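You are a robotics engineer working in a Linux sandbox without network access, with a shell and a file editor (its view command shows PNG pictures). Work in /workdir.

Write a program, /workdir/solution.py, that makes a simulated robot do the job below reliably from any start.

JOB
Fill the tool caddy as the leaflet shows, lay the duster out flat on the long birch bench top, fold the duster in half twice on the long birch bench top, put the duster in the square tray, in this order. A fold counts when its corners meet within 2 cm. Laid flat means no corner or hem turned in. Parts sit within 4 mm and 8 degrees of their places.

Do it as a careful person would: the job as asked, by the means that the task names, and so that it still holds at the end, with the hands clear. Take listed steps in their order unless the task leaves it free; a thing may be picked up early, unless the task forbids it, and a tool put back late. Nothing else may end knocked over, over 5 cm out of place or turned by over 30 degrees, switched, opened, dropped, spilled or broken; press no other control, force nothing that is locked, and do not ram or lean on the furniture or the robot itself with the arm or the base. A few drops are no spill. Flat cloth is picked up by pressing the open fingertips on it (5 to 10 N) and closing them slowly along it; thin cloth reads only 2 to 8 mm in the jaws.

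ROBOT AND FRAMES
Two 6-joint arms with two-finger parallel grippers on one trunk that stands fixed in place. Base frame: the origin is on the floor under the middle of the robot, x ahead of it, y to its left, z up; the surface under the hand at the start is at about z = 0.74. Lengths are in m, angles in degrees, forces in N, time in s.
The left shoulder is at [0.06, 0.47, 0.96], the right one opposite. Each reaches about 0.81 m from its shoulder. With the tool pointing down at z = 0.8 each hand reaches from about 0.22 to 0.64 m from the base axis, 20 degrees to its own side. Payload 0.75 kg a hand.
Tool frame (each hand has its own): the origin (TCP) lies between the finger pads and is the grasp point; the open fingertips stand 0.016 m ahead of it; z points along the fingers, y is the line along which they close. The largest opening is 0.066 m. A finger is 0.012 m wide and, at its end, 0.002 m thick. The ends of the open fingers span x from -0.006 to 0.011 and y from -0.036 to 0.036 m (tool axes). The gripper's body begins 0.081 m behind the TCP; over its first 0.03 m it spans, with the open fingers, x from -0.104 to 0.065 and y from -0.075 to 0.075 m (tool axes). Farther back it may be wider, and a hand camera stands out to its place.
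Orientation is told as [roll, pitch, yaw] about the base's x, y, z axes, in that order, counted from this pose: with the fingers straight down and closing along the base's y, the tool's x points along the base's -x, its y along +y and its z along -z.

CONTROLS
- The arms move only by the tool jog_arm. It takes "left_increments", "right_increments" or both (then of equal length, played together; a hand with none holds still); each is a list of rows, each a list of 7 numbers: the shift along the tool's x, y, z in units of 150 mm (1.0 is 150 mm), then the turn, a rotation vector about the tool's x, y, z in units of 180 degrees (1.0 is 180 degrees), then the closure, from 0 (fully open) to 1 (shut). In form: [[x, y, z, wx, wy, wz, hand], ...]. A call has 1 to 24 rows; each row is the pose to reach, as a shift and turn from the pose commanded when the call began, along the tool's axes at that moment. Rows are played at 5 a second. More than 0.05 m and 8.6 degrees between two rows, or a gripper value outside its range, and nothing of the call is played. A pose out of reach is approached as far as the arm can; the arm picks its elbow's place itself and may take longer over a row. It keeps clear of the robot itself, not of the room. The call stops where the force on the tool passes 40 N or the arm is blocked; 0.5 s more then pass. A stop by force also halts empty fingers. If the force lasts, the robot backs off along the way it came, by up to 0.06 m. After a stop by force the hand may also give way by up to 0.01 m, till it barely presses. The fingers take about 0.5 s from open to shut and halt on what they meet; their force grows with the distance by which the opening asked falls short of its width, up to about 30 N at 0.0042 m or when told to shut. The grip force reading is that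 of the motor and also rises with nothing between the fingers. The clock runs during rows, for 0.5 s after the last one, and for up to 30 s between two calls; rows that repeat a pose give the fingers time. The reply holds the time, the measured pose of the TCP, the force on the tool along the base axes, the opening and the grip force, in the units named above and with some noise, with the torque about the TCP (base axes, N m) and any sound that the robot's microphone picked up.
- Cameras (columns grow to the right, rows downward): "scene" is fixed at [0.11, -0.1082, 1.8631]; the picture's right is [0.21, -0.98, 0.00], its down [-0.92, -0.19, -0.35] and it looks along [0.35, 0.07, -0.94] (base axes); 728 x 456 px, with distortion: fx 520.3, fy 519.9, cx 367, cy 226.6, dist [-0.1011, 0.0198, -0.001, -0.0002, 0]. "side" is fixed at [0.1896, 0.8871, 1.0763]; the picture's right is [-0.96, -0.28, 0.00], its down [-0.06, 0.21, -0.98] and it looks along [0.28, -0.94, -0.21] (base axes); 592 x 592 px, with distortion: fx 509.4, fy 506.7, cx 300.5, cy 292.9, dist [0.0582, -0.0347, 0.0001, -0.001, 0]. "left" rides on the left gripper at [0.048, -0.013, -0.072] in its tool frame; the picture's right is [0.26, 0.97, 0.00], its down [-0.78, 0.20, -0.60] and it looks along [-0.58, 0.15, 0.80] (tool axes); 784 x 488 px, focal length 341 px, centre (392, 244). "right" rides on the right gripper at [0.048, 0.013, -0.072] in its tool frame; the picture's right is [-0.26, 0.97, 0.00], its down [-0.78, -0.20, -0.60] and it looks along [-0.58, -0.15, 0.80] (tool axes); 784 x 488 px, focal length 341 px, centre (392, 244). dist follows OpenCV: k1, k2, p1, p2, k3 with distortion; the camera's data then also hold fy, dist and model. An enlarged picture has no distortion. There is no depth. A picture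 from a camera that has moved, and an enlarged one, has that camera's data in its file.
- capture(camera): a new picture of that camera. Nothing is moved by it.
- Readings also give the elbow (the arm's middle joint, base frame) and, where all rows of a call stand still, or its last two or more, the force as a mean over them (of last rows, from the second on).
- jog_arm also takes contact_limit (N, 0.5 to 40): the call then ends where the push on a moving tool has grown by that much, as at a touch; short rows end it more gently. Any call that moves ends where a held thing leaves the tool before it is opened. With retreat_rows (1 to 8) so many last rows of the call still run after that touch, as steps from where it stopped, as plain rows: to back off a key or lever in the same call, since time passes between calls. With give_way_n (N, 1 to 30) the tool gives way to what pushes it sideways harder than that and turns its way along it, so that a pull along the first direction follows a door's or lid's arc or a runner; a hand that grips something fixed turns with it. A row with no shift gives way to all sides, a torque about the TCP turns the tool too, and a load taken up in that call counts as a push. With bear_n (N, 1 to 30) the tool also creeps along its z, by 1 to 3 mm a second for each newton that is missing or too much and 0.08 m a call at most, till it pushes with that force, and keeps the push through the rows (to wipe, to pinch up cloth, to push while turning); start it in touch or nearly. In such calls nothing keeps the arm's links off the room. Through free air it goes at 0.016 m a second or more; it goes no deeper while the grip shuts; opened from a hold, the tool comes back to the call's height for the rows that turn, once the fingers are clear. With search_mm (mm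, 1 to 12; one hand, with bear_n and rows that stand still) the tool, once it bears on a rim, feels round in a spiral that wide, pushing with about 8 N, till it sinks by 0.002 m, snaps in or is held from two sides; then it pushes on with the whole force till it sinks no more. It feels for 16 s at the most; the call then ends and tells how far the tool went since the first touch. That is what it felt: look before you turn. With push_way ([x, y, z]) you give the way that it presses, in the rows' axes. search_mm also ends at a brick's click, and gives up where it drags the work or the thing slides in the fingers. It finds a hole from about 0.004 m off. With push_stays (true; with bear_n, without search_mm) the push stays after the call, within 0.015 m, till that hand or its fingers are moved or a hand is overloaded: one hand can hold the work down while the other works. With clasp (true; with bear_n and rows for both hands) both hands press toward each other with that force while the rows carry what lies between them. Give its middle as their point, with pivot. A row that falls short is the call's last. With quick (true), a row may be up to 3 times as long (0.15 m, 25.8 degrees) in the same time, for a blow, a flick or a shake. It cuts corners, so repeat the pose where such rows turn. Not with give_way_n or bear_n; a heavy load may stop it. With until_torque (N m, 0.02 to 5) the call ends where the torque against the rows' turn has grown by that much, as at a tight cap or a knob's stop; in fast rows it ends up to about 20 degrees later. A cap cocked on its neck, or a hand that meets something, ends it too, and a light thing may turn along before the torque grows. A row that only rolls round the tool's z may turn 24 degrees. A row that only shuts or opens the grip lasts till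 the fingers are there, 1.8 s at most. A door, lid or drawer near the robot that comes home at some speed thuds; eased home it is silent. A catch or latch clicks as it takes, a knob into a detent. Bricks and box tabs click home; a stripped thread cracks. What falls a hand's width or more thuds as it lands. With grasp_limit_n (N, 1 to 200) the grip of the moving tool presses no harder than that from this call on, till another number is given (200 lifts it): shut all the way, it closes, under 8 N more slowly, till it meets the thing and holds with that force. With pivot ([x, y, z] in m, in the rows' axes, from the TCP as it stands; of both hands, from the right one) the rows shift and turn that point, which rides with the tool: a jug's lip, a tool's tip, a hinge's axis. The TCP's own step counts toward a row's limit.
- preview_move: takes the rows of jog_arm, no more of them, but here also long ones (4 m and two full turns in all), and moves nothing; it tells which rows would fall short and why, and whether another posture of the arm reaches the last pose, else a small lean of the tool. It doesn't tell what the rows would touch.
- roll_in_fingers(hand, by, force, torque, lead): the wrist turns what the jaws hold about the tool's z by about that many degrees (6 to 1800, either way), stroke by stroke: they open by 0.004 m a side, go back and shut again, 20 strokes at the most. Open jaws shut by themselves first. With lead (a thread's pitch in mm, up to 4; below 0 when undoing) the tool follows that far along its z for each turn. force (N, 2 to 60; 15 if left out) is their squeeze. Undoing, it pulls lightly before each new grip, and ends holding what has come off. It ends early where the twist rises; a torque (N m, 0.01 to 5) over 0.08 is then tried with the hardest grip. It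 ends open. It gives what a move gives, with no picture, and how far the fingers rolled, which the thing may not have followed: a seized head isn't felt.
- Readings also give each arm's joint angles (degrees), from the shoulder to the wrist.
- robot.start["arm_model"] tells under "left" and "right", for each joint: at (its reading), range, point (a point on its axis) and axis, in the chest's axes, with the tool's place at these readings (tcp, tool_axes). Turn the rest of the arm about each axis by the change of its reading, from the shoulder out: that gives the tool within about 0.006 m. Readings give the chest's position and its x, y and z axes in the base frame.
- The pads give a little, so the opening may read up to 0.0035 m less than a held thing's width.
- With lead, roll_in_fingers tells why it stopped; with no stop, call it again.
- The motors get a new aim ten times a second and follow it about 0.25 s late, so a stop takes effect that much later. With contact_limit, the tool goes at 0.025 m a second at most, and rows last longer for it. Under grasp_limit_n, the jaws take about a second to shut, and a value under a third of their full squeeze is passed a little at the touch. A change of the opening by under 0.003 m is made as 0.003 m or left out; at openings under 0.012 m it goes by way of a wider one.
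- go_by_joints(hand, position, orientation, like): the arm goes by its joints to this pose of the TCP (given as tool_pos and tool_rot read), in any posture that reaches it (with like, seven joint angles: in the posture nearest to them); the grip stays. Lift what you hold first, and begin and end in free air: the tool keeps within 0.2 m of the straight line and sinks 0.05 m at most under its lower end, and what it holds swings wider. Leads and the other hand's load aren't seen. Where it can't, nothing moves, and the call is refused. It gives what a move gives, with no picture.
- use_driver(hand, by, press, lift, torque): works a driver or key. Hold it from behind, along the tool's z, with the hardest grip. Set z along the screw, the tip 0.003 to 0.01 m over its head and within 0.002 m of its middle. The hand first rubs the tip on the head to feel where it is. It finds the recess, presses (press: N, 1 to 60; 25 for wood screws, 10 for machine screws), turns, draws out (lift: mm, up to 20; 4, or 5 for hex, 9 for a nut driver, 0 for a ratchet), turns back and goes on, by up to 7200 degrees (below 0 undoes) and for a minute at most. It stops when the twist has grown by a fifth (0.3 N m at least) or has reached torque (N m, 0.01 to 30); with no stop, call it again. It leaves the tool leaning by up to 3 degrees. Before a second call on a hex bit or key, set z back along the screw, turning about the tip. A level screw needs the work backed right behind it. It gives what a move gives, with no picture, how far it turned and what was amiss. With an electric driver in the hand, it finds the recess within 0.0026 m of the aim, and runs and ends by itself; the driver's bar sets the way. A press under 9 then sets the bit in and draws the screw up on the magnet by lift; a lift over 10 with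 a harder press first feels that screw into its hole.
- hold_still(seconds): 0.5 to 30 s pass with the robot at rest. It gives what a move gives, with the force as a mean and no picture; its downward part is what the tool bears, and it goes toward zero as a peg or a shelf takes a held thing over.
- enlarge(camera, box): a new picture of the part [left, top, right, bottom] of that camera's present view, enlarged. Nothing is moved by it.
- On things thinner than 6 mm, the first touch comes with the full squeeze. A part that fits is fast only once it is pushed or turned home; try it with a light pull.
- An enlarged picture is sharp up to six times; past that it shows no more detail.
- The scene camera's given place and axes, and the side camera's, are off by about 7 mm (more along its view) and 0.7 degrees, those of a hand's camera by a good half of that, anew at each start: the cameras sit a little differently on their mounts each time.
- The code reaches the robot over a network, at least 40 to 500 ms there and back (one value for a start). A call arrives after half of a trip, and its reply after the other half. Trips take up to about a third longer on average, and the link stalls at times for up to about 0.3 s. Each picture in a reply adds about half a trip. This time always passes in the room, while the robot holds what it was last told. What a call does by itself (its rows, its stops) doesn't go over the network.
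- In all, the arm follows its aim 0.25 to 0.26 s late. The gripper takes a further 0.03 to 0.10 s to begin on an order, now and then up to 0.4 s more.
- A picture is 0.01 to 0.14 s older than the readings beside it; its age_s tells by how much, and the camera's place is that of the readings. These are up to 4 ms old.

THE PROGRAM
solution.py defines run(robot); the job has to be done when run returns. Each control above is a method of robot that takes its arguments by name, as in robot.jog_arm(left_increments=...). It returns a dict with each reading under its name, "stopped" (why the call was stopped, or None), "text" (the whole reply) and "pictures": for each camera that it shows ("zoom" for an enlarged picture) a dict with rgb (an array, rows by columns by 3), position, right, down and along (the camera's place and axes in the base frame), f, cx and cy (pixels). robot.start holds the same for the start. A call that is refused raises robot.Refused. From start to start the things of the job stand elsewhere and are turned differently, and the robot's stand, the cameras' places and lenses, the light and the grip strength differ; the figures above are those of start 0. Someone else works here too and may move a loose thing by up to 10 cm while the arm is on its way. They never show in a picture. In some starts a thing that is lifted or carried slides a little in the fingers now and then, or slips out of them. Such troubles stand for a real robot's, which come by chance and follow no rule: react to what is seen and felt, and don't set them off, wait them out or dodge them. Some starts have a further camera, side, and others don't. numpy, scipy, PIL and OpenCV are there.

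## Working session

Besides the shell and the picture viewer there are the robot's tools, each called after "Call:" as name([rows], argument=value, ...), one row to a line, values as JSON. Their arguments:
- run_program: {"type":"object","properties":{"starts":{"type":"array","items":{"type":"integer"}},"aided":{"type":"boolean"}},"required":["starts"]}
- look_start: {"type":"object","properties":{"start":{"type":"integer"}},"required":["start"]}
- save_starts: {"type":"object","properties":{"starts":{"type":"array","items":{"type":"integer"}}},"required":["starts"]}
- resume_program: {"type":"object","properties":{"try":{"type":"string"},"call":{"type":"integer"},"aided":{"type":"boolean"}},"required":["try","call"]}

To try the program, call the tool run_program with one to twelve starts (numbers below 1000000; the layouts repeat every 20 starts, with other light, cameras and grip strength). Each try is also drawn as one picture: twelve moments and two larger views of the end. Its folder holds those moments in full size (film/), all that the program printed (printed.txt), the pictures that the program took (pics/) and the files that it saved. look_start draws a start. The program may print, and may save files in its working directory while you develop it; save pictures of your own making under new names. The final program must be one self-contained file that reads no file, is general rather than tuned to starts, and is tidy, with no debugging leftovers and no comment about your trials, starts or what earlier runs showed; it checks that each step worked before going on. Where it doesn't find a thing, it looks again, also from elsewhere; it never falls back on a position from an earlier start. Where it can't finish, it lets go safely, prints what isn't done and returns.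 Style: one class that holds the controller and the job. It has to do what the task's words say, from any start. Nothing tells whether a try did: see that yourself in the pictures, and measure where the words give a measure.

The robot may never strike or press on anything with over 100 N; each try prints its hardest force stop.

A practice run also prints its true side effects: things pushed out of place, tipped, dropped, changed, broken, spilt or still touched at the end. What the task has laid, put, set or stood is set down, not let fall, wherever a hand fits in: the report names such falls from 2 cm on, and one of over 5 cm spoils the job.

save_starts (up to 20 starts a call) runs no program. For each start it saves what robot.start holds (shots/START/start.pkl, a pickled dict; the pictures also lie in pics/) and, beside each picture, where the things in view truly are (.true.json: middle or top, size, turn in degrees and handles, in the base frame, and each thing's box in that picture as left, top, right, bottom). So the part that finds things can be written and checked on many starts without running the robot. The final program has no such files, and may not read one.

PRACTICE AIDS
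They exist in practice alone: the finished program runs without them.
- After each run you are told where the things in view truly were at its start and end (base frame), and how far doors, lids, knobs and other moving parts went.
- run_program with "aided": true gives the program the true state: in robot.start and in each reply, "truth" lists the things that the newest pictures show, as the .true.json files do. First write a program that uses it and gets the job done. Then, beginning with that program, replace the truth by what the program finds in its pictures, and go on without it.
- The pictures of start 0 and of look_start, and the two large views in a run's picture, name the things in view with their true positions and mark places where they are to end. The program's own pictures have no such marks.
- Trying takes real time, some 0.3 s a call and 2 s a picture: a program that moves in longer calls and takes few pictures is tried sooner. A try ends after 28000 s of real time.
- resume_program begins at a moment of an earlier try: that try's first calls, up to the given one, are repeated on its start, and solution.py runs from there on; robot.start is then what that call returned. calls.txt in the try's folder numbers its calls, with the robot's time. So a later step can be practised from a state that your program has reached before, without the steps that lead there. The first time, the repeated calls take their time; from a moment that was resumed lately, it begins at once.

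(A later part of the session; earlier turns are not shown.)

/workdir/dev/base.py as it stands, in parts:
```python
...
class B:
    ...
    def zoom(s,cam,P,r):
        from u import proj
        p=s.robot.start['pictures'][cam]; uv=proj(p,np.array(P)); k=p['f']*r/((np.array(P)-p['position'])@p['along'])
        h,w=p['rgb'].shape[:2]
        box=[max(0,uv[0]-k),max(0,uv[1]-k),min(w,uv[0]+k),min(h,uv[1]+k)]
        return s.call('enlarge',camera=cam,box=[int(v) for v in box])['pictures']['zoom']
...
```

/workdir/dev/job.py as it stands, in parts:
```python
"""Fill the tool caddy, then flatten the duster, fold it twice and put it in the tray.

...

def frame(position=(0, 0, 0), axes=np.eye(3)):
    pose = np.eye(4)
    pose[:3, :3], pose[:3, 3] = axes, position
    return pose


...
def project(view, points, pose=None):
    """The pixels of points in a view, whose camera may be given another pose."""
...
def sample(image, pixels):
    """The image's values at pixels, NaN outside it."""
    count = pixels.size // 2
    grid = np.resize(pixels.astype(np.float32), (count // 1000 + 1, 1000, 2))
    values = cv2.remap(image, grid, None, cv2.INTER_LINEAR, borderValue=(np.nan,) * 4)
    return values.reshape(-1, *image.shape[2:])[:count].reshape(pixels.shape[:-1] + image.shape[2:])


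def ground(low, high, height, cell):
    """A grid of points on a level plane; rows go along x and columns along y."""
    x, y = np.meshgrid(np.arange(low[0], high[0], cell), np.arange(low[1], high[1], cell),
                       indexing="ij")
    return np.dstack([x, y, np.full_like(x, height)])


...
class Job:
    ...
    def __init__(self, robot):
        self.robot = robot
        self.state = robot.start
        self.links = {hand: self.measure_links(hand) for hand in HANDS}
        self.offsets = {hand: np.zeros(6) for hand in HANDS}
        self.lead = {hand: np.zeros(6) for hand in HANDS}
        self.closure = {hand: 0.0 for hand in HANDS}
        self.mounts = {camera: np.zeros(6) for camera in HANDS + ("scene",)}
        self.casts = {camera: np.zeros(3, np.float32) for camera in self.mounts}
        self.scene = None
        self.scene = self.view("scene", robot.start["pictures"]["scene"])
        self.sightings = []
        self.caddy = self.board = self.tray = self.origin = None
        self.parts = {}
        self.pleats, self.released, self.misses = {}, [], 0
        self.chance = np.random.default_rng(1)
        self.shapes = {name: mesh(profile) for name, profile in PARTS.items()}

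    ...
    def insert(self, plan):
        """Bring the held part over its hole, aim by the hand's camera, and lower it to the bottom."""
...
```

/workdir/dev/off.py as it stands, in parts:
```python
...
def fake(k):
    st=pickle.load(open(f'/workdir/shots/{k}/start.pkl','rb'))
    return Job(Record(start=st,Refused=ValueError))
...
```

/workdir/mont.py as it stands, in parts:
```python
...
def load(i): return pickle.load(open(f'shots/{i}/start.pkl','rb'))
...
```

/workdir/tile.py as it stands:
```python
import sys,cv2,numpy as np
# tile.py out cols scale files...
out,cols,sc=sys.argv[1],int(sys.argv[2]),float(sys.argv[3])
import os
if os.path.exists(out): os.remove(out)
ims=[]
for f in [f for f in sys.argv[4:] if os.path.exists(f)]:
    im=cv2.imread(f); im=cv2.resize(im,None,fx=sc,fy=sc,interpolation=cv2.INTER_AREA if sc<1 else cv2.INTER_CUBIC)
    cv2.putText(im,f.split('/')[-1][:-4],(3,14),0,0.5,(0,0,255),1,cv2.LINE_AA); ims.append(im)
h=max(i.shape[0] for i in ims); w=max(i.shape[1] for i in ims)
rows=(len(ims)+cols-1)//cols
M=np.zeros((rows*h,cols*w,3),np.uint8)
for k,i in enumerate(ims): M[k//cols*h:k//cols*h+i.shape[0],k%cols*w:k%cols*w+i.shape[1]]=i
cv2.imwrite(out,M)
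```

```bash
cd /workdir; ls -d runs/02[3-9]*; for d in runs/023* runs/024*; do cut -c1-220 $d/out.txt; done
```

```text
runs/023_start13
runs/024_start13
[129 342s 1r] see 0.92 open 0.94 top 0.765 [[290, 290, 1], [-1, 293, 4], [-4, 2, 1], [234, 11, 1]]
[134 363s 34r] pinch left corner 2 17 lean 0 w 2.2
[139 386s 88r] pinch right corner 1 22 lean 0 w 6.5
[139 386s 88r] twist 0.0 0.0
[141 389s 100r] side slid [[131, 311, 1], [-24, 295, 180], [-20, 3, 158], [139, 23, 1]]
[142 389s 103r] slid None open 0.59 top 0.921 [[131, 310, 1], [-23, 294, 180], [-20, 3, 159], [139, 23, 1]]
[145 394s 119r] side down [[128, 310, 1], [121, 294, 27], [126, 3, 10], [146, 30, 1]]
[145 394s 119r]  left [420.3  15.4 751. ] F [-9.8, 12.0, 1.9] w 0.0022 5.9 None
[145 394s 119r]  right [ 416.8 -249.8  751.3] F [-6.2, -2.5, 3.0] w 0.002 9.2 None
[150 410s 145r] see 0.46 open 0.47 top 0.761 [[128, 310, 1], [149, 294, 6], [167, 9, 13], [146, 21, 1]]
[150 410s 145r] MARK f1
[129 342s 1r] see 0.92 open 0.94 top 0.765 [[290, 290, 1], [-1, 293, 4], [-4, 2, 1], [234, 11, 1]]
[134 362s 19r] pinch left corner 2 16 lean 0 w 3.0
[139 390s 67r] pinch right corner 1 22 lean 0 w 6.3
[139 390s 67r] twist 0.0 0.0
[142 395s 79r] side hang [[131, 306, 84], [117, 295, 358], [119, 2, 336], [110, 19, 87]]
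[144 399s 89r] side far [[381, 295, 37], [350, 296, 307], [363, 7, 290], [361, 9, 54]]
[144 399s 89r]  left [ 652.4   13.3 1039.3] F [-16.3, 10.1, -3.1] w 0.0018 33.0 None
[144 399s 89r]  right [ 652.1 -246.  1036.8] F [-15.4, -4.1, -5.4] w 0.002 9.6 None
[146 402s 95r] side brush [[315, 299, 12], [294, 297, 285], [301, 7, 266], [293, 12, 26]]
[148 408s 106r] side down [[251, 318, 1], [-1, 296, 30], [7, 1, 13], [264, 27, 1]]
[153 422s 117r] see 0.96 open 0.97 top 0.753 [[251, 318, 1], [-34, 293, 6], [-11, 2, 1], [264, 27, 1]]
[153 422s 117r] MARK a
[158 439s 134r] pinch left corner 2 15 lean 14 w 1.8
[158 439s 134r] pinch:1117 < hem:8 < lays:18 < go:39 AttributeError("'NoneType' object has no attribute 'hand'")
```

```bash
cd /workdir && rm -f v/a.png; python tile.py v/a.png 6 0.75 $(ls runs/023_start13/s1[4-9]*.png runs/024_start13/s1[4-9]*.png)
```

```text
(no output)
```

View /workdir/v/a.png

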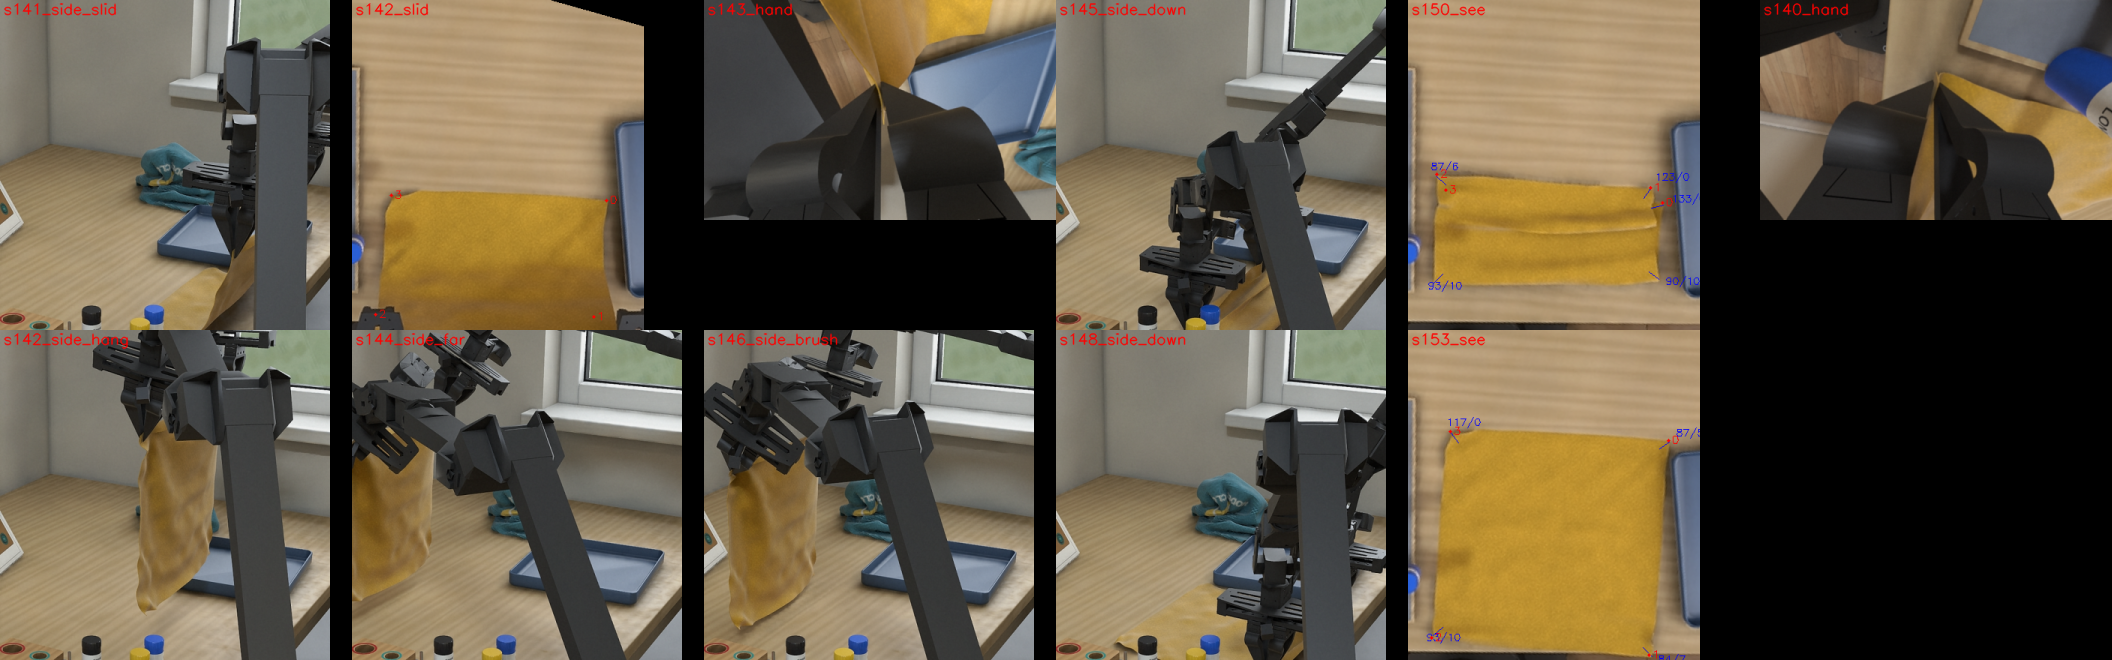

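```bash
cd /workdir && rm -f v/a.png; ls runs/024_start13/pics runs/023_start13/pics | tr '\n' ' '; python - <<'E'
import cv2,glob,numpy as np
fs=sorted(glob.glob('/workdir/runs/024_start13/pics/*zoom.png'))[-6:]
for f in fs: print(f,cv2.imread(f).shape)
E
```

```text
runs/023_start13/pics: 163_zoom.json 163_zoom.png 164_zoom.json 164_zoom.png 178_zoom.json 178_zoom.png 179_zoom.json 179_zoom.png 180_right.json 180_right.png 182_zoom.json 182_zoom.png 188_zoom.json 188_zoom.png  runs/024_start13/pics: 163_zoom.json 163_zoom.png 176_left.json 176_left.png 178_zoom.json 178_zoom.png 180_zoom.json 180_zoom.png 182_zoom.json 182_zoom.png 184_zoom.json 184_zoom.png 190_zoom.json 190_zoom.png /workdir/runs/024_start13/pics/163_zoom.png (453, 728, 3)
/workdir/runs/024_start13/pics/178_zoom.png (592, 592, 3)
/workdir/runs/024_start13/pics/180_zoom.png (592, 592, 3)
/workdir/runs/024_start13/pics/182_zoom.png (592, 592, 3)
/workdir/runs/024_start13/pics/184_zoom.png (592, 592, 3)
/workdir/runs/024_start13/pics/190_zoom.png (453, 728, 3)
```

```bash
cd /workdir && rm -f v/a.png; python - <<'E'
import cv2,glob,numpy as np
d='/workdir/runs/024_start13/pics/'
a=cv2.imread(d+'178_zoom.png')[380:530,200:400]; b=cv2.imread(d+'182_zoom.png')[420:570,30:230]; c=cv2.imread(d+'184_zoom.png')[442:592,60:260]; e=cv2.imread(d+'190_zoom.png')
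e=e[110:260,130:330]
cv2.imwrite('v/a.png',cv2.resize(np.hstack([a,b,c,e]),None,fx=2,fy=2,interpolation=cv2.INTER_CUBIC))
E
```

```text
(no output)
```

View /workdir/v/a.png

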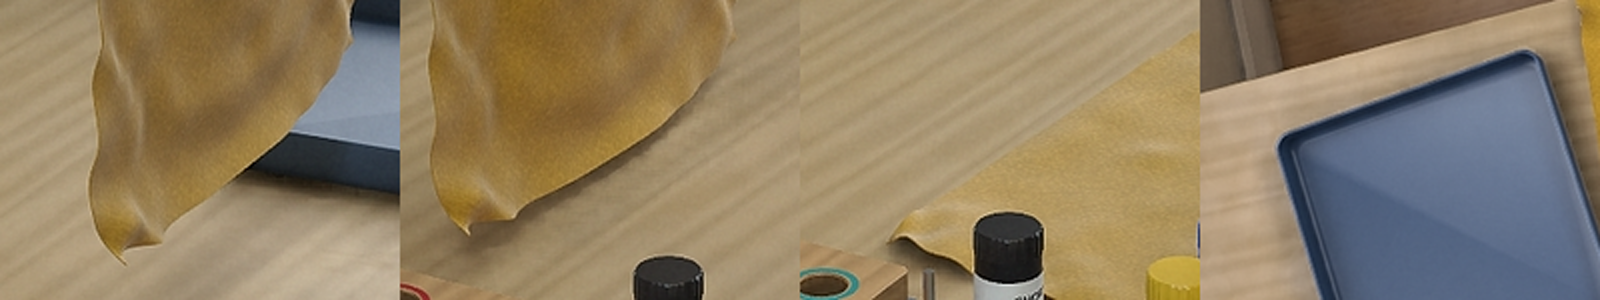

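```bash
cd /workdir && grep -h -B2 -A2 "STOP" runs/022_start{19,4,7,9,0}/out.txt | grep -v "MARK\|see" | cut -c1-200
```

```text
[93 265s 491r] stretch 0.243 0.24
[94 266s 493r] stretch 0.255 0.247
[99 295s 581r] STOP stopped in row 20 (right hand): the arm was blocked; the commanded pose is now the measured one
[102 311s 626r] STOP stopped in row 17 (right hand): the arm was blocked; the commanded pose is now the measured one
[105 328s 670r] STOP stopped in row 17 (right hand): the arm was blocked; the commanded pose is now the measured one
--
[123 387s 801r] SPREAD 1.7 0.7 0.0 True
[126 401s 823r] STOP stopped in row 14 (left hand): the held thing left the tool; the commanded pose is now the measured one
[127 402s 828r] pinch left corner 0 30 lean 7 w 1.7
[132 422s 908r] pinch right corner 3 26 lean 0 w 1.7
--
[137 432s 946r] stretch 0.235 0.229
[138 434s 950r] stretch 0.247 0.237
[140 444s 985r] STOP stopped in row 15 (right hand): the held thing left the tool; the commanded pose is now the measured one
--
[71 158s 284r] stretch 0.254 0.254
[72 159s 286r] stretch 0.265 0.263
[73 165s 300r] STOP stopped in row 20 (right hand): the held thing left the tool; the commanded pose is now the measured one
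--
[106 258s 514r] SPREAD 1.7 0.9 0.0 True
[110 275s 544r] pinch left corner 1 17 lean 0 w 1.7
[114 288s 576r] STOP stopped in row 16 (right hand): the held thing left the tool; the commanded pose is now the measured one
[115 290s 580r] pinch right corner 2 73 lean 0 w 2.4
[118 296s 600r] stretch 0.219 0.22
--
[86 204s 397r] SPREAD 1.5 0.8 0.3 False
[89 215s 412r] STOP stopped in row 13 (left hand): the held thing left the tool; the commanded pose is now the measured one
[90 216s 417r] pinch left corner 2 34 lean 21 w 2.3
[96 236s 485r] pinch right corner 0 27 lean 7 w 1.6
--
[78 195s 378r] SPREAD 1.8 1.0 0.0 True
[83 208s 396r] STOP stopped in row 15 (left hand): the held thing left the tool; the commanded pose is now the measured one
[84 210s 401r] pinch left corner 0 33 lean 7 w 2.0
[89 229s 461r] pinch right corner 1 67 lean 0 w 1.8
--
[121 316s 679r] SPREAD 2.1 1.0 1.0 True
[124 327s 696r] STOP stopped in row 13 (left hand): the held thing left the tool; the commanded pose is now the measured one
[125 328s 699r] pinch left corner 0 21 lean 35 w 2.0
[130 342s 743r] pinch right corner 2 29 lean 0 w 1.8
```

```bash
cd /workdir && python - <<'E'
import pickle,sys,numpy as np
sys.path.insert(0,'/workdir/dev')
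np.set_printoptions(precision=3,suppress=True,linewidth=200)
log,views,keep=pickle.load(open('runs/022_start19/log.pkl','rb'))
print(keep['origin'])
for i in range(93,108):
    c,kw,r=log[i]
    print(i+1,c,len(kw.get('right_increments',[])),r.get('clock'),r.get('right_tool_pos'),r.get('right_joint angles'),r.get('right_wrist_force'),r.get('right_gripper_width'),r.get('left_tool_pos'),r.get('left_joint angles'),r.get('left_gripper_width'),(r.get('stopped') or '')[:30])
E
```

```text
[ 0.232 -0.023  0.74 ]
94 jog_arm 1 266.1 [0.3504, -0.2954, 1.0963] [29.5, -4.5, 0.0, 88.3, 2.5, 94.9, 2.0] [7.4, 8.9, 4.3] 0.002 [0.3496, -0.0471, 1.0971] [59.9, 32.8, 0.0, 39.1, 2.5, 79.7, -150.5] 0.002 
95 jog_arm 24 272.5 [0.4202, -0.2881, 1.0834] [25.7, 6.3, 0.0, 77.8, 2.3, 92.2, -2.5] [-8.9, 3.7, -4.7] 0.0017 [0.4097, -0.0536, 1.0676] [64.4, 41.6, 0.0, 33.6, -27.5, 76.3, -34.7] 0.002 
96 jog_arm 24 278.3 [0.4981, -0.2941, 1.0712] [21.0, 18.7, 0.0, 62.8, 2.2, 92.0, -6.3] [-12.1, 0.5, -5.5] 0.0017 [0.5025, -0.0308, 1.0678] [35.7, 46.9, 0.0, 35.3, 54.6, 66.1, 1.9] 0.0017 
97 jog_arm 24 284.0 [0.5722, -0.3053, 1.0639] [17.2, 33.4, 0.0, 40.5, 1.8, 96.1, -8.7] [-17.8, -1.5, -7.2] 0.0017 [0.5773, -0.0274, 1.0511] [43.3, 45.0, 0.0, 38.5, 3.1, 40.6, 146.9] 0.0017 
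98 jog_arm 24 289.9 [0.5599, -0.2998, 1.0533] [18.2, 30.8, 0.0, 47.0, 1.5, 93.6, -8.0] [15.3, 7.4, 4.1] 0.0017 [0.5635, -0.0279, 1.0493] [30.6, 58.3, 0.0, 32.4, 85.9, 59.8, -4.0] 0.0017 
99 jog_arm 24 294.9 [0.505, -0.2023, 1.0496] [28.6, 29.6, 0.0, 49.7, 6.3, 93.7, -7.2] [5.4, 7.6, 4.0] 0.0017 [0.4162, 0.0304, 0.9949] [36.3, 58.7, 0.0, 18.7, 49.0, 107.9, 48.5] 0.0017 stopped in row 20 (right hand)
100 jog_arm 24 301.1 [0.5769, -0.3123, 1.0616] [16.4, 34.4, 0.0, 39.4, 1.6, 96.5, -8.4] [19.5, 6.4, 6.4] 0.0017 [0.5676, -0.0327, 1.0488] [40.2, 47.7, 0.0, 33.6, 22.4, 47.6, 124.7] 0.0017 
101 jog_arm 24 306.9 [0.5518, -0.2987, 1.0504] [18.6, 29.5, 0.0, 49.6, 1.6, 93.3, -7.6] [16.9, 5.0, 6.6] 0.0017 [0.5556, -0.0302, 1.0549] [31.3, 58.9, 0.0, 25.5, 74.4, 62.3, -4.6] 0.0017 
102 jog_arm 24 311.2 [0.5014, -0.1965, 1.0509] [29.2, 29.4, 0.0, 49.9, 6.9, 93.5, -7.4] [-13.3, -2.9, -5.9] 0.0017 [0.4043, 0.0414, 1.0038] [36.9, 59.1, 0.0, 15.5, 48.0, 113.6, 53.8] 0.0014 stopped in row 17 (right hand)
103 jog_arm 24 317.6 [0.5747, -0.3106, 1.0624] [16.7, 33.6, 0.0, 40.5, 1.4, 95.9, -8.4] [18.6, 5.5, 6.7] 0.0017 [0.5685, -0.0312, 1.0601] [40.0, 46.8, 0.0, 33.8, 22.8, 47.1, 124.3] 0.001 
104 jog_arm 24 323.3 [0.5526, -0.2982, 1.0507] [18.6, 29.6, 0.0, 49.4, 1.6, 93.1, -7.7] [17.1, 4.4, 6.6] 0.0017 [0.5582, -0.0306, 1.0522] [31.2, 60.2, 0.0, 23.5, 74.2, 62.4, -3.8] 0.001 
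105 jog_arm 24 327.7 [0.5009, -0.1942, 1.054] [29.4, 29.6, 0.0, 49.0, 6.8, 94.0, -7.3] [-4.3, 1.1, -2.8] 0.0017 [0.401, 0.043, 1.0048] [37.0, 58.2, 0.0, 16.9, 47.9, 113.9, 54.0] 0.001 stopped in row 17 (right hand)
106 jog_arm 3 329.4 [0.5075, -0.2065, 1.0536] [28.2, 29.6, 0.0, 49.0, 6.1, 94.3, -7.3] [-11.0, -5.8, -5.6] 0.0296 [0.4003, 0.0452, 1.013] [37.0, 57.2, 0.0, 17.2, 47.5, 114.3, 53.8] 0.0303 
107 jog_arm 6 331.6 [0.5065, -0.2076, 1.1246] [28.1, 29.7, 0.0, 35.2, 6.2, 101.9, -7.0] [-14.3, -7.6, -9.8] 0.0296 [0.4016, 0.0467, 1.0912] [35.8, 41.3, 0.0, 32.5, 47.3, 103.0, 42.1] 0.0303 
108 jog_arm 18 336.3 [0.1044, -0.2193, 1.0378] [79.6, -20.8, 0.0, 115.5, 0.5, 83.5, 1.3] [1.9, 5.3, 3.6] 0.0296 [0.1003, 0.2198, 1.0415] [78.9, -21.3, 0.0, 115.1, 2.5, 84.1, -1.4] 0.0303 
```

```bash
cd /workdir && rm -f v/a.png; python - <<'E'
import sys,pickle,cv2,numpy as np
sys.path.insert(0,'/workdir/dev')
from job import *
ims=[]
for k in range(20):
    st=pickle.load(open(f'shots/{k}/start.pkl','rb')); p=st['pictures']['scene']
    import json,glob
    T=json.load(open(glob.glob(f'shots/{k}/pics/*scene.true.json')[0])); T=T if isinstance(T,list) else T.get('things',T)
    b=[t for t in T if t['name']=='caddy board']; c=[t for t in T if t['name']=='tool caddy'][0]['centre']
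    v=Record(pose=frame(p['position'],np.c_[p['right'],p['down'],p['along']]),bend=p['dist'],focal=np.array([p['f'],p['fy']]),centre=np.array([p['cx'],p['cy']]))
    g=ground((0.1,c[1]-.85),(1.0,c[1]+.15),.74,.003)[::-1,::-1]
    t=np.ascontiguousarray(np.nan_to_num(sample(p['rgb'].astype(np.float32),project(v,g))).astype(np.uint8))
    px=lambda x,y:(int((g[0,0,1]-y)/.003),int((g[0,0,0]-x)/.003))
    cv2.rectangle(t,px(.29,c[1]-.14),px(.59,c[1]-.44),(255,0,0),1); cv2.line(t,px(.75,c[1]-.14),px(.75,c[1]-.54),(0,0,255),1)
    cv2.putText(t,f'{k} {c[0]-.085:.2f} {c[1]:.2f}',(3,14),0,.5,(255,255,255),1); ims.append(t[:300,:333])
cv2.imwrite('v/a.png',np.vstack([np.hstack(ims[i:i+5]) for i in range(0,20,5)])[:,:,::-1])
E
```

```text
(no output)
```

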